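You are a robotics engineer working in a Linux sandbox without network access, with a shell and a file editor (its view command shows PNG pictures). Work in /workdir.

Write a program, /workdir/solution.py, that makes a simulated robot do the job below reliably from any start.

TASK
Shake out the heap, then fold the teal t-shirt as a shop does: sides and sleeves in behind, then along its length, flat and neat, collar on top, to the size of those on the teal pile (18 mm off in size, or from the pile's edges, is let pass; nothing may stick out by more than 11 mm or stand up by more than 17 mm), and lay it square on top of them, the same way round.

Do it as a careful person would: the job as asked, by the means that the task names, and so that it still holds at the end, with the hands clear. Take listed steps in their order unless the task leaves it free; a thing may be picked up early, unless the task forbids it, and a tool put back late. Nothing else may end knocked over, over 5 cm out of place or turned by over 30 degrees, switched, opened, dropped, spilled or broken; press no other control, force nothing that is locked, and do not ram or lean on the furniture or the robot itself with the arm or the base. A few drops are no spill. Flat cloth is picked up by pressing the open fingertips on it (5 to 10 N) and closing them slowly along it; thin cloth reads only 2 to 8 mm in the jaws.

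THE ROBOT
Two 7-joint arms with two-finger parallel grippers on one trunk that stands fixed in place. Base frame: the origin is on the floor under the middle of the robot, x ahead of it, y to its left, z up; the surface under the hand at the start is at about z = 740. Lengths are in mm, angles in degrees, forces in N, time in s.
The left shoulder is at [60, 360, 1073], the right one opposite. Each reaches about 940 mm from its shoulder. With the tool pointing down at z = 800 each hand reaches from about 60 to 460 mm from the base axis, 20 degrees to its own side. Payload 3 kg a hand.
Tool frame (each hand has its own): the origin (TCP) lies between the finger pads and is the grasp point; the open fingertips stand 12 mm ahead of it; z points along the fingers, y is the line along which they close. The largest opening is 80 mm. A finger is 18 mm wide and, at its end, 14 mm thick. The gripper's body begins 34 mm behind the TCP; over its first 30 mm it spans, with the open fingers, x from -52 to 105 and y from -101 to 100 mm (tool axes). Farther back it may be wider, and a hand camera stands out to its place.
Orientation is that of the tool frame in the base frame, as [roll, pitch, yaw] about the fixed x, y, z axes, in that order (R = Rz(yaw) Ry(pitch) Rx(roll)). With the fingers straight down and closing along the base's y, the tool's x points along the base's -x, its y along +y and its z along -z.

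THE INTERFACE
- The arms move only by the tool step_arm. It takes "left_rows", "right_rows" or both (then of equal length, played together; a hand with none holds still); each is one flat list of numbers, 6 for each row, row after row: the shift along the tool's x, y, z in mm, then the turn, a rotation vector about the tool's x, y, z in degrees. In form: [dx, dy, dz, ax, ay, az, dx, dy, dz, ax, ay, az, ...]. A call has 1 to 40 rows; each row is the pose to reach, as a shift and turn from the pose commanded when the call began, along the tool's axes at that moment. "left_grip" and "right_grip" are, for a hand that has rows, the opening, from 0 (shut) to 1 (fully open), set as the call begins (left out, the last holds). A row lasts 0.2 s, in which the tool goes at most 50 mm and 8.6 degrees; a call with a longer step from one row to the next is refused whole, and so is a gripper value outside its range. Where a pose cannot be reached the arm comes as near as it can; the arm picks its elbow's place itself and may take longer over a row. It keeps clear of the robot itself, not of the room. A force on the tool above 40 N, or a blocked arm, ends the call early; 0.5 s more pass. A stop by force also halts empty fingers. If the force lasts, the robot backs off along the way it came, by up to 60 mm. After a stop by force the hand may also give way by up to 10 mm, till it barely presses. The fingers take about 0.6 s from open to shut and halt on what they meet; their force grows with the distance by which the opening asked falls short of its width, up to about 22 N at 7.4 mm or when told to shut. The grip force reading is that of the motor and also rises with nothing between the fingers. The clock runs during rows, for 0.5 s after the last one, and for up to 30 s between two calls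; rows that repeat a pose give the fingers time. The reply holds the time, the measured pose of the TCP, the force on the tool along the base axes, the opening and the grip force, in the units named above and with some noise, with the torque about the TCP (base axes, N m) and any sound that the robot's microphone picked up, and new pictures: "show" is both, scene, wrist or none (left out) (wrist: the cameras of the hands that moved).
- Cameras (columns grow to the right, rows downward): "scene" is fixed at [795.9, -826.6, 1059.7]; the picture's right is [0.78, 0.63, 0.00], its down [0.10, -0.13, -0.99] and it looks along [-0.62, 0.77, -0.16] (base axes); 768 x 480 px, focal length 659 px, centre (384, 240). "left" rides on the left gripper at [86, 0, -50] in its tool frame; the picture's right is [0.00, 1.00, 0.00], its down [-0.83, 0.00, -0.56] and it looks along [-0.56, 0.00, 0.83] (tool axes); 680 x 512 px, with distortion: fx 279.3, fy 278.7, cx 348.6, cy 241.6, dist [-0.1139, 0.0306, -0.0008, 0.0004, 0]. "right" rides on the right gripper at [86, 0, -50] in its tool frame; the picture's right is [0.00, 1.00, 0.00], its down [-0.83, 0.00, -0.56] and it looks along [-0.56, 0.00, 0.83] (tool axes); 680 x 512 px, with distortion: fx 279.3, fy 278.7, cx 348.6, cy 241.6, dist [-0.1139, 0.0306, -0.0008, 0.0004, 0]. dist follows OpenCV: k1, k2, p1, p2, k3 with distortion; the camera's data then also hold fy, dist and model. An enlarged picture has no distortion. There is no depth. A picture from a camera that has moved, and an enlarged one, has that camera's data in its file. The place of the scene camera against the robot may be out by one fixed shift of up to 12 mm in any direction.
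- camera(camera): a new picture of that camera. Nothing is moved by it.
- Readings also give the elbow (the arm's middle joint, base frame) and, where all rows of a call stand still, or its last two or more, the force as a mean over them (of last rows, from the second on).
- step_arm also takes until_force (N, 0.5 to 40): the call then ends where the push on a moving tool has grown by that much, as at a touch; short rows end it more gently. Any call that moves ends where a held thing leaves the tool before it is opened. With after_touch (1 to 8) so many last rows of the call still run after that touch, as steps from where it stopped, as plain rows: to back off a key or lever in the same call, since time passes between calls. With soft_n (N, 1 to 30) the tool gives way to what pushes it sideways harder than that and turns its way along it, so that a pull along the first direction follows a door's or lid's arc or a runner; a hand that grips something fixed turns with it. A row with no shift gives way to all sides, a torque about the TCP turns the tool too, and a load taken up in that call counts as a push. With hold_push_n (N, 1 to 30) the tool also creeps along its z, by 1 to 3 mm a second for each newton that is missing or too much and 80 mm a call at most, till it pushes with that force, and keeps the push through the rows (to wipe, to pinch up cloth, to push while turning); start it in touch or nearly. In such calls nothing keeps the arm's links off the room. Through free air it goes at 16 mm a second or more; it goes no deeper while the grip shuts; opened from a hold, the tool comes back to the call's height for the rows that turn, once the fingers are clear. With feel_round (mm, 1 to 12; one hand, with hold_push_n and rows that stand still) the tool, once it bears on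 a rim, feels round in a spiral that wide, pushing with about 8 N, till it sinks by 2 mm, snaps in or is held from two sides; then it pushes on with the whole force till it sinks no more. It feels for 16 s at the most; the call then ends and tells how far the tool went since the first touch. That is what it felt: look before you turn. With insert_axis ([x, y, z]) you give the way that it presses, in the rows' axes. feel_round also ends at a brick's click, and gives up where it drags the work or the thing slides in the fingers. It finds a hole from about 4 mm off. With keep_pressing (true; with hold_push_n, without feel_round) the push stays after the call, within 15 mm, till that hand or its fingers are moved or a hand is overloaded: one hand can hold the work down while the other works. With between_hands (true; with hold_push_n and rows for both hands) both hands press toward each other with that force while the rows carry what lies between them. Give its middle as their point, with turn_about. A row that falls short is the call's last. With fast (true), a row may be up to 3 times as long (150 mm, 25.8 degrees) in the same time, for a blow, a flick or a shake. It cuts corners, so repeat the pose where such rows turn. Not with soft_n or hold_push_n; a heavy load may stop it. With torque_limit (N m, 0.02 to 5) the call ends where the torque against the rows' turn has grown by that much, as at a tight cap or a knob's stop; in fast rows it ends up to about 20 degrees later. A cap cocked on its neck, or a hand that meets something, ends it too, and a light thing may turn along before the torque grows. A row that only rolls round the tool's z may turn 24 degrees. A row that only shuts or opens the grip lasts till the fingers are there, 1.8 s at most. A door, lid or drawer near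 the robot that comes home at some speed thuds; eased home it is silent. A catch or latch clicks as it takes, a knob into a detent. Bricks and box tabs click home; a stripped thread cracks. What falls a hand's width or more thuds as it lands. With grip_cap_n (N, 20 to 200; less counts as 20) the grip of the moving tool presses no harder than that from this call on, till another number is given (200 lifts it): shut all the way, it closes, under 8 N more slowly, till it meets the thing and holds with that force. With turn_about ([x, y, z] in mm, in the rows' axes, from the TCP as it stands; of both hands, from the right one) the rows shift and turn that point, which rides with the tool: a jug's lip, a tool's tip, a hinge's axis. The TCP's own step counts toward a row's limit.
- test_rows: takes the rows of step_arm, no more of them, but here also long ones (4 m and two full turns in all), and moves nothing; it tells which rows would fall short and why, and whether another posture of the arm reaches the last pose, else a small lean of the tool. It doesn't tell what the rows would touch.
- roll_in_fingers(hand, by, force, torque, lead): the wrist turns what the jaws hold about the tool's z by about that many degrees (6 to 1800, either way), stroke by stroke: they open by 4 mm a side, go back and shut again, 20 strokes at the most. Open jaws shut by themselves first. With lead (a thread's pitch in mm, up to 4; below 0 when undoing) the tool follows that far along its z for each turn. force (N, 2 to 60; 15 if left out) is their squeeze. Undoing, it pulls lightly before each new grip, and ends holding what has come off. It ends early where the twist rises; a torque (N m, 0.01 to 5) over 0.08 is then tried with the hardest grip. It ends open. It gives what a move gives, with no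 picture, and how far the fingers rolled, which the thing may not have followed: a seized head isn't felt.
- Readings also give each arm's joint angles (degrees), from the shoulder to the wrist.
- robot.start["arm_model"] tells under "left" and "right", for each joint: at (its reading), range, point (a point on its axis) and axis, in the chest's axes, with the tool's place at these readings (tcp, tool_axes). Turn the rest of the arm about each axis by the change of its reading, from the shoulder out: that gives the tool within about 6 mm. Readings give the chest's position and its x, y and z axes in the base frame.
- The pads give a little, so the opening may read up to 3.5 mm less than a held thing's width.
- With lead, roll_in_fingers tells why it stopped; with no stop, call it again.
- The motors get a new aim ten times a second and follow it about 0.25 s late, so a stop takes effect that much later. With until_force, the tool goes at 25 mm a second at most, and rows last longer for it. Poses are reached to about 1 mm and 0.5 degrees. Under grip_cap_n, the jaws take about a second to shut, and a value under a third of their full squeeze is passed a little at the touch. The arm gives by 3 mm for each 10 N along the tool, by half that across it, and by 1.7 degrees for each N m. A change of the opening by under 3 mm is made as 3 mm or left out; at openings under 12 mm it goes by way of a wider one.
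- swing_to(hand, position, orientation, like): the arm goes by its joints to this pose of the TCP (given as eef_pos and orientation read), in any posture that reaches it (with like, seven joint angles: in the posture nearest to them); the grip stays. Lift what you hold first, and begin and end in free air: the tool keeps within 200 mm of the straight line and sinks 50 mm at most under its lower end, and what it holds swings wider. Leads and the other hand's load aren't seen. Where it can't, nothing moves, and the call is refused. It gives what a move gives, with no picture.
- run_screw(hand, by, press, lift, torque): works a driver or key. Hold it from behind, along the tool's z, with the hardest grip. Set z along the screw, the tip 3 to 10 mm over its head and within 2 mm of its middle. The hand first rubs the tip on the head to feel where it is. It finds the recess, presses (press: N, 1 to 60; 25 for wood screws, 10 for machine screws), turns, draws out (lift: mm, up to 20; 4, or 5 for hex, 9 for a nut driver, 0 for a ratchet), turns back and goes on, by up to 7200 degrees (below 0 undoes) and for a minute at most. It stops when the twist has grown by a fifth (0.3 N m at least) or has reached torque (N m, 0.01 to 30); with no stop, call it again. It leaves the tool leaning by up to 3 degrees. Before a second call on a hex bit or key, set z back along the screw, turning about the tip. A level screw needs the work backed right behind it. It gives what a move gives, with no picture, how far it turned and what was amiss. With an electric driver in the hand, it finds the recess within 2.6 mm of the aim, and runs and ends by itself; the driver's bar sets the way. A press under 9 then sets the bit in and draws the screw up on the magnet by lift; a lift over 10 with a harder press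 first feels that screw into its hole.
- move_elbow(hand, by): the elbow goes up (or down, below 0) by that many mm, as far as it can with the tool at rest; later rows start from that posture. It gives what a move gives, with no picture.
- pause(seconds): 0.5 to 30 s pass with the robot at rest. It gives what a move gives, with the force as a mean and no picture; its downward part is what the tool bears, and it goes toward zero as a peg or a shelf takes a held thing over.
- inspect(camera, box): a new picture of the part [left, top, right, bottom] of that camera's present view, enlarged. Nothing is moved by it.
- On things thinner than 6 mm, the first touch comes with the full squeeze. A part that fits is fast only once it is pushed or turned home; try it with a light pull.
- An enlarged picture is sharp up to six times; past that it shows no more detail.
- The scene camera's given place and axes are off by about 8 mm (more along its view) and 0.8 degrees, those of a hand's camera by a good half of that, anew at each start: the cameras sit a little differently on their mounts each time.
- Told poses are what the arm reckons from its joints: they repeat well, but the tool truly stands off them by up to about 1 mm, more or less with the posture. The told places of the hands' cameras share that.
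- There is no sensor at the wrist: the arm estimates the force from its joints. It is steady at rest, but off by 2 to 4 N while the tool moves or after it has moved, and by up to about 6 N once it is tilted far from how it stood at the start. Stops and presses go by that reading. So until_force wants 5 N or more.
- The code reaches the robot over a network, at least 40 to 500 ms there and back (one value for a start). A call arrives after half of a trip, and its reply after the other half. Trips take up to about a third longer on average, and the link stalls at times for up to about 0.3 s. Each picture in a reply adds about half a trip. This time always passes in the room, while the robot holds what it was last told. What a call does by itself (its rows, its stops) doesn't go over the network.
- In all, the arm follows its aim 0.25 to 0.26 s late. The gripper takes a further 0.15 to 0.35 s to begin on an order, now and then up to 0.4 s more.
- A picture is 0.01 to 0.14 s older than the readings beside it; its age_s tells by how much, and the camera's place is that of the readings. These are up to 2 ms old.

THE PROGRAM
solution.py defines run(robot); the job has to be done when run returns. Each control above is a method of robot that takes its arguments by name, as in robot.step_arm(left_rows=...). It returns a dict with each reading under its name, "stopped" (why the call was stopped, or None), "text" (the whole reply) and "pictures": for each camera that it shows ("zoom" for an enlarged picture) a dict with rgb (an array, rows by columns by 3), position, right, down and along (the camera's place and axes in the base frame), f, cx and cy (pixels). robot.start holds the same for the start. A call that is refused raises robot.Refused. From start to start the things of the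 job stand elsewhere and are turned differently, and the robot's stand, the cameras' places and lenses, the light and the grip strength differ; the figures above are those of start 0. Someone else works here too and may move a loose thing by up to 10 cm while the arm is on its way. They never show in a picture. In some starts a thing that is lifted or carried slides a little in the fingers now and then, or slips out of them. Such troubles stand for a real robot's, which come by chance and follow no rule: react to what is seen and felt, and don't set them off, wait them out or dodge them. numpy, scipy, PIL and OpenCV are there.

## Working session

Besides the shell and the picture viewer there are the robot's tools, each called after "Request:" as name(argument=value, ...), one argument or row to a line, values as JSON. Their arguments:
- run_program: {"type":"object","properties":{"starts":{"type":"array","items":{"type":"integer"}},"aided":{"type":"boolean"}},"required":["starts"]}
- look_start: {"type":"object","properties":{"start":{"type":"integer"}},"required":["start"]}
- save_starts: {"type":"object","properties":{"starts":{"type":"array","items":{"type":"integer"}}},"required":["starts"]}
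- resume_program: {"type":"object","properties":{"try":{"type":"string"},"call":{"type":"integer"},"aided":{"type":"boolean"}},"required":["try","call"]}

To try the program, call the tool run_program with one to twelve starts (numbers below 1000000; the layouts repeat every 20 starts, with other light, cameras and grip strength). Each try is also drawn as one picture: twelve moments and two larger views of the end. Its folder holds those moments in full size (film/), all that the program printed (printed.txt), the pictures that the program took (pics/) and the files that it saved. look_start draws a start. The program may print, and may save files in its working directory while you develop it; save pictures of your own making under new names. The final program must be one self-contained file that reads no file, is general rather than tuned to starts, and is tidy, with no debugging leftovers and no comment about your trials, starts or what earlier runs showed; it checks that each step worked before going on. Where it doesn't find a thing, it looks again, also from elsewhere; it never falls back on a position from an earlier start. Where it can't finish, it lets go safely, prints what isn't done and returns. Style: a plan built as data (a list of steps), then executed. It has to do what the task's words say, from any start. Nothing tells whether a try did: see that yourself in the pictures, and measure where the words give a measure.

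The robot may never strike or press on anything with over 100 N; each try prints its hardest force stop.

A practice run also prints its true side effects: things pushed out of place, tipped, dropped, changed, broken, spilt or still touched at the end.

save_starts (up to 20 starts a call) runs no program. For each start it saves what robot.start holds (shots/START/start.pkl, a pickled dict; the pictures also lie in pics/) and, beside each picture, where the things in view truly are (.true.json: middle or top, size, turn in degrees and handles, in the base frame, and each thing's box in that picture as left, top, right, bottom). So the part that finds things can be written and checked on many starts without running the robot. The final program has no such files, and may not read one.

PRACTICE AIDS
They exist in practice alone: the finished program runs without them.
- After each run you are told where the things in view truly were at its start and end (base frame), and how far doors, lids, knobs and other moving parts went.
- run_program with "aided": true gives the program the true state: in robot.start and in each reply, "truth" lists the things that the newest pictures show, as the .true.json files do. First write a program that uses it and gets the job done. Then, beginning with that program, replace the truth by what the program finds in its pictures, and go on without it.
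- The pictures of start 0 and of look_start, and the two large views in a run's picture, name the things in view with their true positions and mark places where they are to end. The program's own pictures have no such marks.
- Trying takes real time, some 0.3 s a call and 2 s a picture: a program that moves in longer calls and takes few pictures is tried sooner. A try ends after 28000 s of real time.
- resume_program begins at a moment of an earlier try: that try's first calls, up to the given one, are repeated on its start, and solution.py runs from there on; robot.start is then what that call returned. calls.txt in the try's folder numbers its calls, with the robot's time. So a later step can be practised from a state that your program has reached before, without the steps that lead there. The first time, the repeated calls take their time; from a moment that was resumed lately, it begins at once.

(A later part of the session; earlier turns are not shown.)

```bash
cd /workdir; ls; ls src; cat src/lib.py; cat src/vis.py; cat src/cal.py
```

```text
pics
runs
shots
solution.py
src
start0
tmp
cal.py
e1.py
e2.py
e3.py
e4.py
kin.py
lib.py
mock.py
mont.py
variant.py
view.py
vis.py
import time, json
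import numpy as np
import cv2
from scipy import ndimage as ndi
from scipy.spatial.transform import Rotation as Rot

HANDS = ("left", "right")
SIDE = {"left": 1, "right": -1}
TABLE = 740.0
T0 = time.time()


def log(*a):
    with open("log.txt", "a") as f:
        print(*a, file=f)


def vec(*a):
    return np.array(a if len(a) > 1 else a[0], float)


def unit(v):
    v = np.asarray(v, float)
    return v / np.linalg.norm(v)


def rot(axis, deg):
    return Rot.from_rotvec(np.radians(deg) * unit(axis)).as_matrix()


def wrap(a, centre=0.0, period=360.0):
    return (a - centre + period / 2) % period - period / 2 + centre


def heading(v):
    return float(np.degrees(np.arctan2(v[1], v[0])))


def other(h):
    return "left" if h == "right" else "right"


def at(xy, z):
    return vec(xy[0], xy[1], z)


DOWN = np.diag([-1.0, 1.0, -1.0])


def down(yaw=0.0, pitch=0.0, roll=0.0):
    return rot((0, 0, 1), yaw) @ rot((0, 1, 0), -pitch) @ rot((1, 0, 0), roll) @ DOWN


def lean(R, toward, deg):
    """Lean the fingertips toward a level direction."""
    return rot(np.cross((toward[0], toward[1], 0), (0, 0, 1)), deg) @ R if deg else R


def yaw_of(h, R):
    z = R[:, 2]
    ax = np.cross(z, (0, 0, -1))
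    if np.linalg.norm(ax) > 1e-6:
        R = rot(ax, np.degrees(np.arccos(np.clip(-z[2], -1, 1)))) @ R
    return wrap(heading(-R[:, 0]), -60 * SIDE[h])


class Arms:
    def __init__(self, robot):
        self.robot = robot
        self.last = robot.start
        self.cmd = {h: self.pose(h) for h in HANDS}
        self.truth = None
        self.n = 0

    def pose(self, h):
        return (vec(self.last[h + "_eef_pos"]),
                Rot.from_euler("xyz", self.last[h + "_orientation"], degrees=True).as_matrix())

    def note(self, r):
        self.n += 1
        for t in (r.get("truth") or []):
            if t.get("name") == "teal t-shirt":
                self.truth = t

    def picture(self, cam):
        r = self.robot.camera(camera=cam)
        self.note(r)
        return r["pictures"][cam]

    def rows(self, h, poses):
        p0, R0 = self.cmd[h]
        out = []
        for p, R in poses:
            out += list(R0.T @ (p - p0)) + list(Rot.from_matrix(R0.T @ R).as_rotvec(degrees=True))
        return [round(float(x), 2) for x in out]

    def sync(self, h, aim, exact):
        p, R = self.pose(h)
        w = Rot.from_matrix(aim[1].T @ R).as_rotvec()
        force = vec(self.last[h + "_force"])
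        p = p - 0.2 * force * (np.linalg.norm(force) > 4)
        if np.linalg.norm(w) > np.radians(2):
            self.cmd[h] = (p, R)
        else:
            gain = 0.6 if exact and np.linalg.norm(p - aim[0]) < 5 else 1.0
            self.cmd[h] = (aim[0] + gain * (p - aim[0]), aim[1] @ Rot.from_rotvec(0.25 * w).as_matrix())

    def play(self, paths, grip=None, tag="", **kw):
        n = len(next(iter(paths.values())))
        size = int(np.ceil(n / np.ceil(n / 40)))
        for i in range(0, n, size):
            args = {h + "_rows": self.rows(h, p[i:i + size]) for h, p in paths.items()}
            for h, g in (grip or {}).items():
                args[h + "_grip"] = g
            r = self.last = self.robot.step_arm(**args, **kw)
            self.note(r)
            s = f"#{self.n} {tag} t={r['time']:.1f} wall={time.time() - T0:.0f} stop={r['stopped']}"
            for h in paths:
                aim = paths[h][i:i + size][-1]
                self.sync(h, aim, not r["stopped"] and "hold_push_n" not in kw)
                p, R = self.pose(h)
                s += (f"\n   {h[0]} p={r[h + '_eef_pos']} err={np.linalg.norm(p - aim[0]):.1f}/{np.degrees(Rot.from_matrix(R.T @ aim[1]).magnitude()):.1f} F={r[h + '_force']} w={r[h + '_gripper_width']} q={[round(x) for x in r[h + '_joint angles']]}")
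            extra = [l for l in r["text"].split("\n") if not l.startswith(("time", "left", "right", "chest"))]
            log(s, *extra)
            if self.truth:
                log("   T", [[round(x) for x in c] for c in self.truth["own_corners"] + [self.truth["neck"]]], self.truth["lies_open"], self.truth["top_z"])
            if r["stopped"]:
                break
        return self.last

    def path(self, goals, step=45.0, turn=8.0, hold=0):
        goals = {h: g if isinstance(g, list) else [g] for h, g in goals.items()}
        cur = {h: self.cmd[h] for h in goals}
        paths = {h: [] for h in goals}
        for k in range(max(len(g) for g in goals.values())):
            seg = {}
            n = 1
            for h, g in goals.items():
                p, R = g[min(k, len(g) - 1)]
                p = cur[h][0] if p is None else vec(p)
                R = cur[h][1] if R is None else R
                y0, y1 = yaw_of(h, cur[h][1]), yaw_of(h, R)
                t0 = Rot.from_matrix(cur[h][1] @ down(y0).T).as_rotvec()
                t1 = Rot.from_matrix(R @ down(y1).T).as_rotvec()
                angle = np.hypot(y1 - y0, np.degrees(np.linalg.norm(t1 - t0)))
                if abs(y1 - y0) > 1:
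                    angle *= 1.0 + 0.25 * min(1.0, max(np.linalg.norm(t0), np.linalg.norm(t1)))
                n = max(n, int(np.ceil(np.linalg.norm(p - cur[h][0]) / step)), int(np.ceil(angle / turn)))
                seg[h] = (p, R, y0, y1, t0, t1)
            for h, (p, R, y0, y1, t0, t1) in seg.items():
                p0 = cur[h][0]
                for s in np.arange(1, n + 1) / n:
                    paths[h].append((p0 + (p - p0) * s, Rot.from_rotvec(t0 + (t1 - t0) * s).as_matrix() @ down(y0 + (y1 - y0) * s)))
                cur[h] = (p, R)
        for h in paths:
            paths[h] += [paths[h][-1]] * hold
        return paths

    def move(self, goals, step=45.0, turn=8.0, hold=0, **kw):
        return self.play(self.path(goals, step, turn, hold), **kw)

    def width(self, h):
        return self.last[h + "_gripper_width"]


# ---------------------------------------------------------------- vision
X0, X1, Y0, Y1, PX = 150.0, 950.0, -1100.0, 700.0, 2.0


def project(p, P):
    Q = P - p["position"]
    z = Q @ p["along"]
    x, y = Q @ p["right"] / z, Q @ p["down"] / z
    inside = (z > 0) & (x * x + y * y < 3.5)
    if p.get("dist") is not None:
        k1, k2, p1, p2, k3 = p["dist"]
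        r2 = x * x + y * y
        g = 1 + k1 * r2 + k2 * r2 ** 2 + k3 * r2 ** 3
        x, y = x * g + 2 * p1 * x * y + p2 * (r2 + 2 * x * x), y * g + p1 * (r2 + 2 * y * y) + 2 * p2 * x * y
    return np.where(inside, p["f"] * x + p["cx"], -1e4), p.get("fy", p["f"]) * y + p["cy"]


def plan_view(p, z=TABLE + 4):
    X, Y = np.meshgrid(np.arange(X1, X0, -PX), np.arange(Y1, Y0, -PX), indexing="ij")
    u, v = project(p, np.stack([X, Y, np.full_like(X, z)], -1))
    return cv2.remap(p["rgb"], u.astype("f4"), v.astype("f4"), cv2.INTER_LINEAR)


def to_xy(rc):
    return vec(X1, Y1) - PX * np.asarray(rc, float)


def to_px(xy):
    r, c = (vec(X1, Y1) - np.asarray(xy)[:2]) / PX
    return int(round(c)), int(round(r))


def left_of(u):
    return vec(-u[1], u[0])


def toward(deg):
    return vec(np.cos(np.radians(deg)), np.sin(np.radians(deg)))


class Patch:
    """A piece of teal cloth as it shows from above."""

    def __init__(self, mask, pink, holes, image):
        self.mask, self.image = mask, image
        self.points = to_xy(np.argwhere(mask))
        rim = max(cv2.findContours(mask.astype("u1"), cv2.RETR_EXTERNAL, cv2.CHAIN_APPROX_NONE)[0], key=len)
        self.rim = to_xy(rim[:, 0, ::-1])
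        self.middle = self.points.mean(0)
        self.area = len(self.points) * PX ** 2
        self.pink = to_xy(np.argwhere(mask & pink))
        self.print = to_xy(np.argwhere(mask & holes))
        self.shows_print = len(self.pink) * PX ** 2 > 250

    def outward(self, tip, reach=45):
        d = np.linalg.norm(self.points - tip, axis=1)
        return unit(tip - self.points[d < d.min() + reach].mean(0))

    def farthest(self, origin):
        return self.rim[np.argmax(np.linalg.norm(self.rim - origin[:2], axis=1))]

    def extreme(self, direction):
        return self.rim[np.argmax(self.rim @ direction)]

    def covers(self, xy):
        rc = ((vec(X1, Y1) - xy) / PX).reshape(-1, 2)
        return ndi.map_coordinates(self.mask.astype("f4"), rc.T, order=1).reshape(np.shape(xy)[:-1]) > 0.5

    def edge(self, start, direction, limit=400):
        """The last point of the cloth on a ray."""
        ray = start + np.arange(0, limit, 0.5)[:, None] * direction
        on = np.nonzero(self.covers(ray))[0]
        return ray[on[-1]] if len(on) else start


def patches(pic, z=TABLE + 4):
    image = plan_view(pic, z)
    r, g, b = np.moveaxis(cv2.GaussianBlur(image.astype("f4"), (0, 0), 0.7), -1, 0)
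    teal = ndi.binary_opening((g - r > 0.11 * (g + r) + 2) & (g > 0.85 * b))
    pink = ndi.binary_opening((r - g > 0.06 * (r + g)) & (b > 0.86 * g) & (r > 1.5 * np.median(r[teal]) + 30), iterations=2) if teal.any() else teal
    pink = ndi.binary_propagation(pink & ndi.binary_dilation(teal, iterations=4), mask=pink) & ndi.binary_dilation(teal, iterations=18)
    whole = ndi.binary_fill_holes(teal | (ndi.binary_dilation(pink, iterations=2) & ndi.binary_closing(teal | pink, iterations=3)))
    labels, n = ndi.label(whole)
    sizes = np.bincount(labels.ravel(), teal.ravel())[1:] * PX ** 2
    return [Patch(labels == 1 + k, pink, ~teal, image) for k in np.argsort(-sizes) if sizes[k] > 8000]


def box_of(patch, along):
    """Middle, direction, length and width of the rectangle round a folded shirt that lies about along this direction."""
    u = unit(along)
    for _ in range(3):
        v = left_of(u)
        s, t = patch.points @ u, patch.points @ v
        stations = np.linspace(s.min() + 25, s.max() - 45, 12)
        sides = np.array([[t[np.abs(s - k) < 4].min(), t[np.abs(s - k) < 4].max()] for k in stations])
        slope = np.polyfit(stations, sides.mean(1), 1)[0]
        u = unit(u + slope * v)
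    v = left_of(u)
    s, t = patch.points @ u, patch.points @ v
    lo, hi = np.percentile(s, [0.5, 99.8])
    a, b = np.percentile(t, [0.7, 99.3])
    return u * (lo + hi) / 2 + v * (a + b) / 2, u, hi - lo + 3, b - a + 3


def find_hem(patch):
    """The best square end of the outline: (fit, left corner, right corner), seen with the hem at the bottom."""
    best = (0.0, None, None)
    for deg in range(0, 360, 20):
        up = toward(deg)
        for _ in range(3):
            a, b = patch.extreme(left_of(up) - 1.3 * up), patch.extreme(-left_of(up) - 1.3 * up)
            if np.linalg.norm(a - b) < 200:
                break
            up = -left_of(unit(a - b))
        width = np.linalg.norm(a - b)
        if not 260 < width < 385:
            continue
        s, t = np.meshgrid(np.arange(-25, 200, 5.0), np.arange(-30, width + 31, 5.0))
        for shear in (-0.2, -0.1, 0.0, 0.1, 0.2):
            on = patch.covers(b + s[..., None] * up + (t + shear * s)[..., None] * left_of(up))
            inner, outer = (s > 8) & (t > 8) & (t < width - 8), (s < -12) | (t < -14) | (t > width + 14)
            fit = on[inner].mean() ** 2 * (1 - on[outer].mean())
            if fit > best[0]:
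                best = (fit, a, b)
    return best


NECKLINE = np.array([(0, -15), (20, -14), (40, -9), (55, 0), (64, -7), (80, -18), (110, -31), (140, -44)], float)


def find_neck(patch, hem_middle, up):
    """The neckline and shoulders at the far end from the hem: (misfit, middle between the collar's points, up)."""
    t = np.arange(-135, 136, 5.0)
    shape = np.interp(np.abs(t), *NECKLINE.T)
    lateral = np.arange(-220, 221, 5.0)
    top = np.array([(patch.edge(hem_middle + k * left_of(up), up, 600) - hem_middle) @ up for k in lateral])
    fits = []
    for shift in np.arange(-70, 71, 2.0):
        seen = np.interp(t + shift, lateral, top) - shape
        basis = np.column_stack([np.ones_like(t), t, (t / 135) ** 2])
        c = np.linalg.lstsq(basis, seen, rcond=None)[0]
        fits.append((np.std(seen - basis @ c) + 0.1 * abs(c[2]) + 3 * abs(c[1]), shift, c[0], c[1]))
    misfit, shift, length, slope = min(fits)
    return misfit, hem_middle + length * up + shift * left_of(up), unit(up - slope * left_of(up))


NSAVE = [0]


def dump(name, patch, pts=(), truth=None):
    im = patch.image.copy()
    cv2.imwrite(f"raw{NSAVE[0]:02d}_{name}.png", im[..., ::-1])
    cv2.drawContours(im, cv2.findContours(patch.mask.astype("u1"), cv2.RETR_EXTERNAL, cv2.CHAIN_APPROX_NONE)[0], -1, (255, 255, 0), 1)
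    for q in pts:
        cv2.circle(im, to_px(q), 3, (255, 0, 0), -1)
    if truth:
        for q, s in zip(truth["own_corners"] + [truth["neck"]], ("H1", "H2", "S1", "S2", "N")):
            cv2.drawMarker(im, to_px(q), (255, 255, 255), 0, 5)
            cv2.putText(im, s, tuple(np.add(to_px(q), 4)), 0, 0.4, (255, 255, 255))
        json.dump(truth, open(f"dbg{NSAVE[0]:02d}_{name}.json", "w"))
    cv2.imwrite(f"dbg{NSAVE[0]:02d}_{name}.png", im[..., ::-1])
    NSAVE[0] += 1


# ---------------------------------------------------------------- calibration
from itertools import combinations
from scipy.optimize import least_squares


SP, SR = 0.6, 0.08


def axes(pic):
    return np.column_stack([pic["right"], pic["down"], pic["along"]])


def remount(pic, error):
    """The picture with its camera shifted (mm) and turned (degrees) in the camera's own axes."""
    R = axes(pic)
    turned = R @ Rot.from_rotvec(error[3:], degrees=True).as_matrix()
    return dict(pic, position=pic["position"] + R @ error[:3], right=turned[:, 0], down=turned[:, 1], along=turned[:, 2])


def sight_lines(pic, pixels):
    K = np.array([[pic["f"], 0, pic["cx"]], [0, pic.get("fy", pic["f"]), pic["cy"]], [0, 0, 1]])
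    flat = cv2.undistortPointsIter(np.float64(pixels).reshape(-1, 1, 2), K, vec(pic.get("dist", np.zeros(5))), None, None,
                                   (cv2.TERM_CRITERIA_COUNT, 20, 0))
    rays = np.column_stack([flat.reshape(-1, 2), np.ones(len(flat))])
    return rays / np.linalg.norm(rays, axis=1, keepdims=True)


def mount_errors(shots):
    """How each hand camera sits on its mount, from sight lines that must meet. shots: list of (hand, picture)."""
    sift = cv2.SIFT_create(1200, contrastThreshold=0.02, enable_precise_upscale=True)
    found = []
    for _, pic in shots:
        keys, desc = sift.detectAndCompute(cv2.cvtColor(pic["rgb"], cv2.COLOR_RGB2GRAY), None)
        found.append((sight_lines(pic, [k.pt for k in keys]), desc))

    def misses(cams, i, j, a, b):
        a, b = a @ axes(cams[i]).T, b @ axes(cams[j]).T
        base, n = cams[j]["position"] - cams[i]["position"], np.cross(a, b)
        sine = np.linalg.norm(n, axis=1) + 1e-9
        da, db = (np.sum(np.cross(base, r) * n, 1) / sine ** 2 for r in (b, a))
        usable = (sine > 0.1) & (np.minimum(da, db) > 200) & (np.maximum(da, db) < 1500)
        return np.degrees(n @ base / sine / np.hypot(da, db)), usable

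    def cameras(x):
        errors = x.reshape(-1, 6)
        return [remount(pic, errors[HANDS.index(h)] + own) for (h, pic), own in zip(shots, errors[2:])]

    pairs = []
    for i, j in combinations(range(len(shots)), 2):
        good = [m for m, n in cv2.BFMatcher().knnMatch(found[i][1], found[j][1], k=2) if m.distance < 0.75 * n.distance]
        if len(good) >= 8:
            pairs.append((i, j, found[i][0][[m.queryIdx for m in good]], found[j][0][[m.trainIdx for m in good]]))
    prior = np.r_[np.tile([3, 3, 7, 0.3, 0.3, 0.3], 2), np.tile([SP, SP, SP, SR, SR, SR], len(shots))]
    x = np.zeros(len(prior))
    for gate in (2.0, 0.5, 0.3):
        cams, kept = cameras(x), []
        for i, j, a, b in pairs:
            miss, usable = misses(cams, i, j, a, b)
            ok = usable & (np.abs(miss) < gate)
            if ok.sum() >= 5:
                kept.append((i, j, a[ok][::1 + ok.sum() // 60], b[ok][::1 + ok.sum() // 60]))

        def cost(x):
            cams = cameras(x)
            return np.concatenate([x / prior] + [misses(cams, *k)[0] / 0.08 for k in kept])

        x = least_squares(cost, x, loss="soft_l1", x_scale=prior, ftol=1e-4).x
    log("calibration", sum(len(k[2]) for k in kept), np.round(np.std(cost(x)[len(x):]) * 0.08, 3), x[:12].round(2).tolist(), x[12:].reshape(-1, 6).std(0).round(2))
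    return dict(zip(HANDS, x.reshape(-1, 6)))
```

```bash
cd /workdir; cat src/e3.py; cat src/e4.py; cat src/variant.py; cat src/mock.py; cat src/kin.py; cat src/view.py; cat src/mont.py
```

```text
LOOK = {"left": ((470, 0, 1330), down(0, -17)), "right": ((470, 0, 1330), down(0, -17))}
PARK = {h: ((380, 420 * SIDE[h], 1100), down(-30 * SIDE[h])) for h in HANDS}


def pinch(A, jobs, opening=0.6):
    """jobs: hand -> (xy, yaw)"""
    A.move({h: [(at(q, 840), down(yaw)), (at(q, TABLE + 24), down(yaw))] for h, (q, yaw) in jobs.items()}, grip={h: opening for h in jobs}, tag="hover")
    A.move({h: (at(q, TABLE + 18), down(yaw)) for h, (q, yaw) in jobs.items()}, hold=2, hold_push_n=6, tag="touch")
    A.move({h: (None, None) for h in jobs}, grip={h: 0 for h in jobs}, hold_push_n=6, tag="shut")


def close_yaw(h, out, centre):
    return wrap(heading(out) - 90, centre, 180)


def look(A, name, h="right"):
    A.move({h: LOOK[h], other(h): PARK[other(h)]}, grip={k: 1 for k in HANDS}, tag="look")
    im = plan_view(A.picture(h))
    m = shirt_mask(im)
    dump(name, im, m, truth=A.truth)
    return m


def spread(A, span, hang, away, taut=True):
    """Both hands hold: lift, stretch, shake, lay."""
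    p = {h: A.cmd[h][0] for h in HANDS}
    turn = 90 - heading(p["left"] - p["right"])
    R = {h: down(yaw_of(h, A.cmd[h][1]) + turn) for h in HANDS}
    x0 = 330 if away else 600
    z = TABLE + hang + 60
    A.move({h: [(p[h] + (0, 0, 60), None), ((450, SIDE[h] * span / 2, z), R[h])] for h in HANDS}, tag="lift")
    if taut:
        A.move({h: ((450, SIDE[h] * (span / 2 + 70), z), R[h]) for h in HANDS}, step=5, until_force=5, tag="taut")
        span = A.pose("left")[0][1] - A.pose("right")[0][1] - 14
        log("span", span)
    offs = [(0, 0), (50, 30), (-50, -10), (-50, -10), (50, 30), (50, 30), (-50, -10), (-50, -10), (40, 20), (0, 0)]
    A.play({h: [(vec(450 + dx, SIDE[h] * span / 2, z + dz), R[h]) for dx, dz in offs] for h in HANDS}, fast=True, tag="shake")
    if away:
        way = [(300, z, 0), (330, z - 80, 0), (300 + min(hang, 420), 800, 0), (790, TABLE + 22, 0)]
    else:
        way = [(720, z, 35), (700, z - 80, 35), (max(720 - hang, 360), 800, 0), (310, TABLE + 22, 0)]
    A.move({h: [((x, SIDE[h] * span / 2, zz), lean(R[h], (1, 0), t)) for x, zz, t in way] for h in HANDS}, tag="lay")
    A.move({h: [(None, None)] * 2 + [(A.cmd[h][0] + (0, 0, 70), None)] for h in HANDS}, grip={h: 0.6 for h in HANDS}, tag="release")


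def take_pair(A, m, pts, inset=15):
    pts = sorted([vec(q[:2]) for q in pts], key=lambda q: -q[1])
    turn = 90 - heading(pts[0] - pts[1])
    jobs = {}
    for h, q in zip(HANDS, pts):
        out = outward(m, q)
        jobs[h] = (q - inset * out, close_yaw(h, out, -60 * SIDE[h] - turn / 2))
    pinch(A, jobs)


def run(robot):
    A = Arms(robot)
    A.note(robot.start)
    c = A.truth["centre"]
    A.move({"left": ((480, 300, 1300), down(0, -17)), "right": [((c[0], c[1], 1000), down(0)), ((c[0], c[1], 810), down(0))]})
    A.move({"right": (None, None)}, grip={"right": 0}, tag="shut")
    A.move({"right": [((480, -200, 1150), down(0)), ((480, 50, 1100), down(0)), ((480, -280, 790), down(0))],
            "left": [((480, 400, 1300), down(0, -17))] * 2 + [((480, 150, 1300), down(0, -17))]}, tag="drag")
    for h in HANDS:
        o, s = other(h), SIDE[h]
        im = plan_view(A.picture(h))
        m = shirt_mask(im)
        tip, out = tail_tip(m, A.pose(o)[0])
        q = tip - 12 * out
        dump("tail", im, m, [tip, q], A.truth)
        pinch(A, {h: (q, close_yaw(h, out, 0))})
        if h == "right":
            break
        A.move({o: [(None, None)] * 2 + [((480, -s * 400, 1000), down(0))]}, grip={o: 1}, tag="let go")
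        A.move({h: [((450, -s * 50, 1000), down(0)), ((420, -s * 50, 1330), down(0)), ((450, -s * 100, 1260), down(0)), ((480, s * 380, 790), down(0))],
                o: [((400, -s * 480, 1150), down(0))] * 3 + [((480, -s * 150, 1300), down(0, -17))]}, tag="drag")
    spread(A, 440, 340, False)
    m = look(A, "diag")
    take_pair(A, m, A.truth["own_corners"][2:])
    spread(A, 420, 420, False)
    m = look(A, "sleeves")
    take_pair(A, m, A.truth["own_corners"][:2])
    spread(A, 240, 500, A.truth["neck"][0] % 2 < 1)
    m = look(A, "hem")


def run(robot):
    A = Arms(robot)
    json.dump(robot.start["truth"], open("truth.json", "w"))
    for x, y, z, yaw, pitch, roll in ((470, 330, 1300, 0, -17, 0), (520, 480, 1080, -55, 0, 0), (480, 330, 1120, 0, 20, 0), (560, 220, 1080, 45, -5, 0), (500, 330, 1100, 0, -5, 25)):
        A.move({h: ((x, SIDE[h] * y, z), down(SIDE[h] * yaw, pitch, SIDE[h] * roll)) for h in HANDS}, hold=1, show="wrist")
    r = A.move({"right": ((540, -680, 1080), down(0, -25))}, hold=1, show="wrist")
    json.dump(r["truth"], open("truth2.json", "w"))
    z = robot.inspect(camera="right", box=[200, 90, 480, 330])
    log({k: (v.shape if k == "rgb" else v) for k, v in z["pictures"]["zoom"].items()}, z["text"])
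    r = A.move({"right": ((540, -400, 900), down(-90, 25))}, hold=1, show="wrist")
    z = robot.inspect(camera="right", box=[200, 90, 480, 330])
    r = A.move({"right": ((470, 0, 1330), down(0, -17)), "left": ((380, 420, 1100), down(-30))}, hold=1, show="wrist")


LAYOUTS = np.array([[334, -511, 1060], [336, -507, 1103], [314, -419, 1090], [402, -539, 1030], [383, -448, 1037], [385, -550, 1029], [365, -564, 1067], [375, -557, 1015], [374, -454, 1050], [396, -432, 1110], [370, -469, 1115], [302, -456, 1094], [375, -432, 1084], [327, -495, 1108], [429, -517, 1018], [431, -538, 1064], [436, -525, 1025], [390, -546, 1015], [373, -559, 1016], [433, -460, 1051]])


def layout(robot):
    d = np.linalg.norm(LAYOUTS - vec(robot.start["right_eef_pos"]), axis=1)
    log("layout", d.argmin(), round(d.min()))
    return int(d.argmin())
"""Dry run: checks row limits, reach and Python errors with a flat picture of the table."""
import sys, os, pickle, runpy, json
sys.path.insert(0,'/workdir/src')
import numpy as np, cv2
from scipy.spatial.transform import Rotation as Rot
import kin
class Refused(Exception): pass
class Mock:
    Refused=Refused
    def __init__(s, textures, truth=None):
        s.start=pickle.load(open('/workdir/shots/0/start.pkl','rb'))
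        s.start['truth']=json.load(open('/workdir/shots/0/pics/000_right.true.json'))['things']
        s.tex=textures; s.k=0; s.t=0; s.n=0
        s.P={h:np.array(s.start[h+'_eef_pos']) for h in('left','right')}
        s.R={h:Rot.from_euler('xyz',s.start[h+'_orientation'],degrees=True).as_matrix() for h in s.P}
        s.q={h:np.array(s.start[h+'_joint angles']) for h in s.P}
        s.w={h:80. for h in s.P}
    def reply(s,stopped=None):
        r={'stopped':stopped,'text':'','time':s.t,'pictures':{},'truth':s.start['truth']}
        for h in s.P:
            r.update({h+'_eef_pos':list(s.P[h].round(1)),h+'_orientation':list(Rot.from_matrix(s.R[h]).as_euler('xyz',degrees=True)),h+'_force':[0,0,0],h+'_gripper_width':s.w[h],h+'_grasp_force':20,h+'_joint angles':list(s.q[h])})
        return r
    def step_arm(s,fast=False,show=None,until_force=None,**kw):
        s.n+=1; n=0; paths={}
        for h in s.P:
            rows=kw.get(h+'_rows')
            if rows is None:
                assert h+'_grip' not in kw,'grip without rows'
                continue
            rows=np.array(rows).reshape(-1,6); assert 1<=len(rows)<=40; assert n in(0,len(rows)); n=len(rows)
            if h+'_grip' in kw: assert 0<=kw[h+'_grip']<=1; s.w[h]=max(3.5,80*kw[h+'_grip'])
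            paths[h]=[(s.P[h]+s.R[h]@r[:3],s.R[h]@Rot.from_rotvec(r[3:],degrees=True).as_matrix()) for r in rows]
        worst={}; close=1e9
        for i in range(n):
            for h in paths:
                p,R=paths[h][i]
                d=np.linalg.norm(p-s.P[h]); a=np.degrees(Rot.from_matrix(s.R[h].T@R).magnitude())
                assert d<=50*(3 if fast else 1)+.01 and a<=8.6*(3 if fast else 1),(s.n,h,i,d,a)
                q,e,ea=kin.ik(h,p,R,s.q[h]*[1,1,.9,1,.9,1,1],40)
                if e>2 or ea>1: worst[h]=max(worst.get(h,(0,)),(round(e),round(ea),i,list(p.round()),list(q.round())))
                s.P[h],s.R[h],s.q[h]=p,R,q
            close=min(close,s.gap())
        if worst: print('call',s.n,'unreachable',str(worst).replace('np.float64',''))
        if close<40: print('call',s.n,'arms close',round(close))
        s.t+=0.2*n+0.8
        r=s.reply()
        if show in('wrist','both'):
            for h in paths: r['pictures'][h]=s.pic(h)
        return r
    def gap(s):
        S={}
        for h in s.P:
            P,T,pts,ax=kin.fk(h,s.q[h],True); b=[]
            for a,c,r in((pts[1],pts[3],75),(pts[3],pts[4],70),(pts[4],P-T[:,2]*210,60),(P-T[:,2]*210,P-T[:,2]*100,50)):
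                b+=[(*(a+(c-a)*t),r) for t in np.linspace(0,1,5)]
            b+=[(*(P+T@[0,y,-65]),35) for y in(-70,-35,0,35,70)]+[(*(P+T@[90,0,-55]),22),(*P,15)]
            S[h]=np.array(b)
        a,b=S['left'],S['right']
        return (np.linalg.norm(a[:,None,:3]-b[None,:,:3],axis=2)-a[:,None,3]-b[None,:,3]).min()
    def pic(s,h):
        p=dict(s.start['pictures'][h]); R=s.R[h]
        p.update(position=s.P[h]+R@[86,0,-50],right=R@[0,1,0],down=R@[-.826,0,-.5635],along=R@[-.5635,0,.826])
        u,v=np.meshgrid(np.arange(680.),np.arange(512.))
        K=np.array([[p['f'],0,p['cx']],[0,p['fy'],p['cy']],[0,0,1]])
        n=cv2.undistortPoints(np.stack([u,v],-1).reshape(-1,1,2),K,p['dist']).reshape(512,680,2)
        d=n[...,:1]*p['right']+n[...,1:]*p['down']+p['along']
        X=p['position']+d*((744-p['position'][2])/np.minimum(d[...,2:],-1e-3))
        tex=s.tex[min(s.k,len(s.tex)-1)]; s.k+=1
        p['rgb']=cv2.remap(tex,((700-X[...,1])/2).astype('f4'),((950-X[...,0])/2).astype('f4'),cv2.INTER_LINEAR,borderValue=(120,110,100))
        return p
    def camera(s,camera):
        s.n+=1; return {'pictures':{camera:s.pic(camera)},'truth':s.start['truth'],'stopped':None,'text':''}
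    def pause(s,seconds): s.n+=1; s.t+=seconds; return s.reply()
if __name__=='__main__':
    tex=[cv2.imread(f)[...,::-1].copy() for f in sys.argv[1:]]
    os.makedirs('/workdir/tmp/mock',exist_ok=True); os.chdir('/workdir/tmp/mock'); os.system('rm -f *')
    m=Mock(tex); runpy.run_path('/workdir/solution.py')['run'](m); print('calls',m.n,'time',round(m.t))
import pickle, numpy as np
from scipy.spatial.transform import Rotation as Rot
from scipy.optimize import least_squares
M=pickle.load(open('/workdir/shots/0/start.pkl','rb'))['arm_model']
def rodr(a,t):
    K=np.array([[0,-a[2],a[1]],[a[2],0,-a[0]],[-a[1],a[0],0]])
    return np.eye(3)+np.sin(t)*K+(1-np.cos(t))*K@K
def fk(h,q,full=False):
    m=M[h]; R=np.eye(3); t=np.array([0,0,1073.]); pts=[]; axs=[]
    for i in range(7):
        a=np.array(m['axis'][i]); a/=np.linalg.norm(a); p=np.array(m['point'][i])
        pts.append(R@p+t); axs.append(R@a)
        Q=rodr(a,np.radians(q[i]-m['at'][i]))
        t=t+R@(p-Q@p); R=R@Q
    P=R@np.array(m['tcp'])+t; T=R@np.array(m['tool_axes']).T
    return (P,T,np.array(pts),np.array(axs)) if full else (P,T)
def ik(h,p,R,q0=None,iters=150):
    m=M[h]; lo,hi=np.array(m['range']).T
    q=np.array(m['at'] if q0 is None else q0,float)
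    for it in range(iters):
        P,T,pts,axs=fk(h,q,True)
        e=np.r_[(np.array(p)-P)/300,Rot.from_matrix(R@T.T).as_rotvec()]
        if np.linalg.norm(e)<1e-3: break
        J=np.vstack([np.cross(axs,P-pts).T/300,axs.T])
        n=np.linalg.norm(e)
        if n>0.3: e*=0.3/n
        w=np.ones(7)
        for _ in range(3):
            dq=w*((J*w).T@np.linalg.solve((J*w)@(J*w).T+1e-3*np.eye(6),e))
            bad=((q+np.degrees(dq)>hi)|(q+np.degrees(dq)<lo))&(w>0)
            if not bad.any(): break
            w[bad]=0
        q=np.clip(q+np.degrees(dq),lo,hi)
    P,T=fk(h,q)
    return q,np.linalg.norm(P-p),np.degrees(np.linalg.norm(Rot.from_matrix(R@T.T).as_rotvec()))
import json, sys, numpy as np, cv2
def load(path):
    d=json.load(open(path.replace('.png','.json')))
    d['rgb']=cv2.imread(path)[...,::-1].copy()
    for k in ('position','right','down','along'): d[k]=np.array(d[k],float)
    return d
def project(p,P):
    Q=P-p['position']; z=Q@p['along']; x=Q@p['right']/z; y=Q@p['down']/z
    if p.get('dist') is not None:
        k1,k2,p1,p2,k3=p['dist']; r2=x*x+y*y; g=1+k1*r2+k2*r2*r2+k3*r2**3
        x,y=x*g+2*p1*x*y+p2*(r2+2*x*x), y*g+p1*(r2+2*y*y)+2*p2*x*y
    u=p['f']*x+p['cx']; v=p.get('fy',p['f'])*y+p['cy']
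    u=np.where(z>0,u,-1e4)
    return u,v
def top(p,z=740,x0=0,x1=1000,y0=-1100,y1=900,s=1.5):
    X,Y=np.meshgrid(np.arange(x1,x0,-s),np.arange(y1,y0,-s),indexing='ij')
    u,v=project(p,np.stack([X,Y,np.full_like(X,z)],-1))
    im=cv2.remap(p['rgb'],u.astype('f4'),v.astype('f4'),cv2.INTER_LINEAR)
    return im
def grid(im,x0=0,x1=1000,y0=-1100,y1=900,s=1.5):
    im=im.copy()
    for x in range(int(np.ceil(x0/100))*100,x1+1,100):
        r=int((x1-x)/s); cv2.line(im,(0,r),(12,r),(255,255,0)); cv2.putText(im,str(x),(14,r+4),0,0.4,(255,255,0))
        for y in range(int(np.ceil(y0/100))*100,y1+1,100):
            cv2.drawMarker(im,(int((y1-y)/s),r),(255,255,255),0,5)
    for y in range(int(np.ceil(y0/100))*100,y1+1,100):
        c=int((y1-y)/s); cv2.putText(im,str(y),(c-14,12),0,0.4,(255,255,0))
    return im
def save(name,im): cv2.imwrite('/workdir/tmp/'+name,np.ascontiguousarray(im[...,::-1]))
import sys, glob, cv2, numpy as np
def mont(files, cols, w, out, crop=None, label=True):
    ims=[]
    for f in files:
        im=cv2.imread(f) if isinstance(f,str) else f
        if crop: im=im[crop[0]:crop[1],crop[2]:crop[3]]
        im=cv2.resize(im,(w,int(im.shape[0]*w/im.shape[1])),interpolation=cv2.INTER_AREA)
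        if label and isinstance(f,str): cv2.putText(im,f.replace('runs/','').replace('pics/','').replace('.png','').replace('.jpg','').replace('start','s'),(3,14),0,0.45,(0,255,255),1)
        ims.append(im)
    H=max(i.shape[0] for i in ims)
    ims=[np.pad(i,((0,H-i.shape[0]),(0,0),(0,0))) for i in ims]
    while len(ims)%cols: ims.append(np.zeros_like(ims[0]))
    cv2.imwrite('/workdir/tmp/'+out,np.vstack([np.hstack(ims[i:i+cols]) for i in range(0,len(ims),cols)]))
if __name__=='__main__':
    mont(sys.argv[3:],int(sys.argv[1]),int(sys.argv[2]),'m.png')
```

View /workdir/start0/pics/000_scene.png

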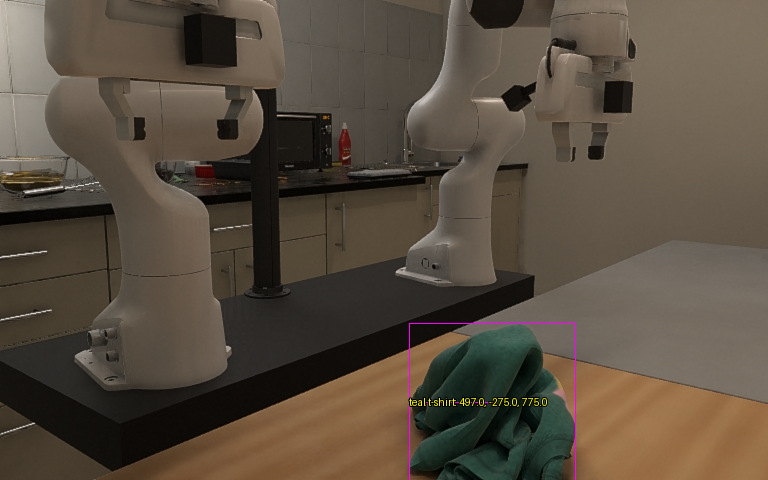

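```bash
cd /workdir; ls runs; ls runs/006_start0 runs/006_*/ | head -60; ls runs/007_* | head -40; cat runs/007_start20/truth.json 2>/dev/null | head -c 2500
```

```text
002_start1
003_start0
004_start5
004_start6
005_start14
005_start15
005_start2
005_start5
005_start6
005_start9
006_start20
006_start21
006_start22
006_start23
006_start24
006_start25
006_start26
006_start27
006_start28
006_start29
006_start30
006_start31
007_start0
007_start13
007_start16
007_start17
007_start3
007_start8
runs/006_start20/:
calls.txt
dbg00_tail.json
dbg00_tail.png
dbg01_tail.json
dbg01_tail.png
dbg02_diag.json
dbg02_diag.png
dbg03_sleeves.json
dbg03_sleeves.png
dbg04_hem.json
dbg04_hem.png
film
film.png
log.txt
pics
printed.txt
solution.py

runs/006_start21/:
calls.txt
dbg00_tail.json
dbg00_tail.png
dbg01_tail.json
dbg01_tail.png
dbg02_diag.json
dbg02_diag.png
dbg03_sleeves.json
dbg03_sleeves.png
dbg04_hem.json
dbg04_hem.png
film
film.png
log.txt
pics
printed.txt
solution.py

runs/006_start22/:
calls.txt
dbg00_tail.json
dbg00_tail.png
dbg01_tail.json
dbg01_tail.png
dbg02_diag.json
dbg02_diag.png
dbg03_sleeves.json
dbg03_sleeves.png
dbg04_hem.json
dbg04_hem.png
film
film.png
log.txt
pics
printed.txt
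solution.py

runs/006_start23/:
calls.txt
dbg00_tail.json
runs/007_start0:
calls.txt
film
film.png
log.txt
pics
printed.txt
solution.py
truth.json
truth2.json

runs/007_start13:
calls.txt
film
film.png
log.txt
pics
printed.txt
solution.py
truth.json
truth2.json

runs/007_start16:
calls.txt
film
film.png
log.txt
pics
printed.txt
solution.py
truth.json
truth2.json

runs/007_start17:
calls.txt
film
film.png
log.txt
pics
printed.txtls: cannot access 'runs/006_start0': No such file or directory
```

```bash
cd /workdir; ls runs/007_start0/pics; cat runs/007_start0/truth2.json; python3 src/mont.py 4 420 runs/006_start*/dbg04_hem.png
```

```text
000_left.json
000_left.png
000_right.json
000_right.png
000_scene.json
000_scene.png
001_left.json
001_left.png
001_right.json
001_right.png
002_left.json
002_left.png
002_right.json
002_right.png
004_left.json
004_left.png
004_right.json
004_right.png
005_left.json
005_left.png
005_right.json
005_right.png
007_left.json
007_left.png
007_right.json
007_right.png
008_right.json
008_right.png
010_zoom.json
010_zoom.png
011_right.json
011_right.png
013_zoom.json
013_zoom.png
014_left.json
014_left.png
014_right.json
014_right.png
[{"name": "teal t-shirt", "centre": [497.0, -275.0, 775.0], "corners": [[389.0, -207.0, 744.0], [469.0, -375.0, 746.0], [595.0, -340.0, 750.0], [535.0, -190.0, 750.0]], "top_z": 868.0, "own_corners": [[416.0, -270.0, 742.0], [492.0, -252.0, 741.0], [514.0, -373.0, 741.0], [436.0, -202.0, 743.0]], "lies_open": 0.17, "neck": [588.0, -328.0, 741.0]}, {"name": "folded teal t-shirt", "centre": [474.0, -704.0, 771.0], "size": [215.0, 244.0, 21.0], "yaw": -102.0, "tilt": 0, "foot_top_z": [761.0, 781.0]}, {"name": "folded teal t-shirt", "centre": [484.0, -707.0, 750.0], "size": [215.0, 244.0, 21.0], "yaw": -105.0, "tilt":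 0, "foot_top_z": [738.0, 762.0]}]
```

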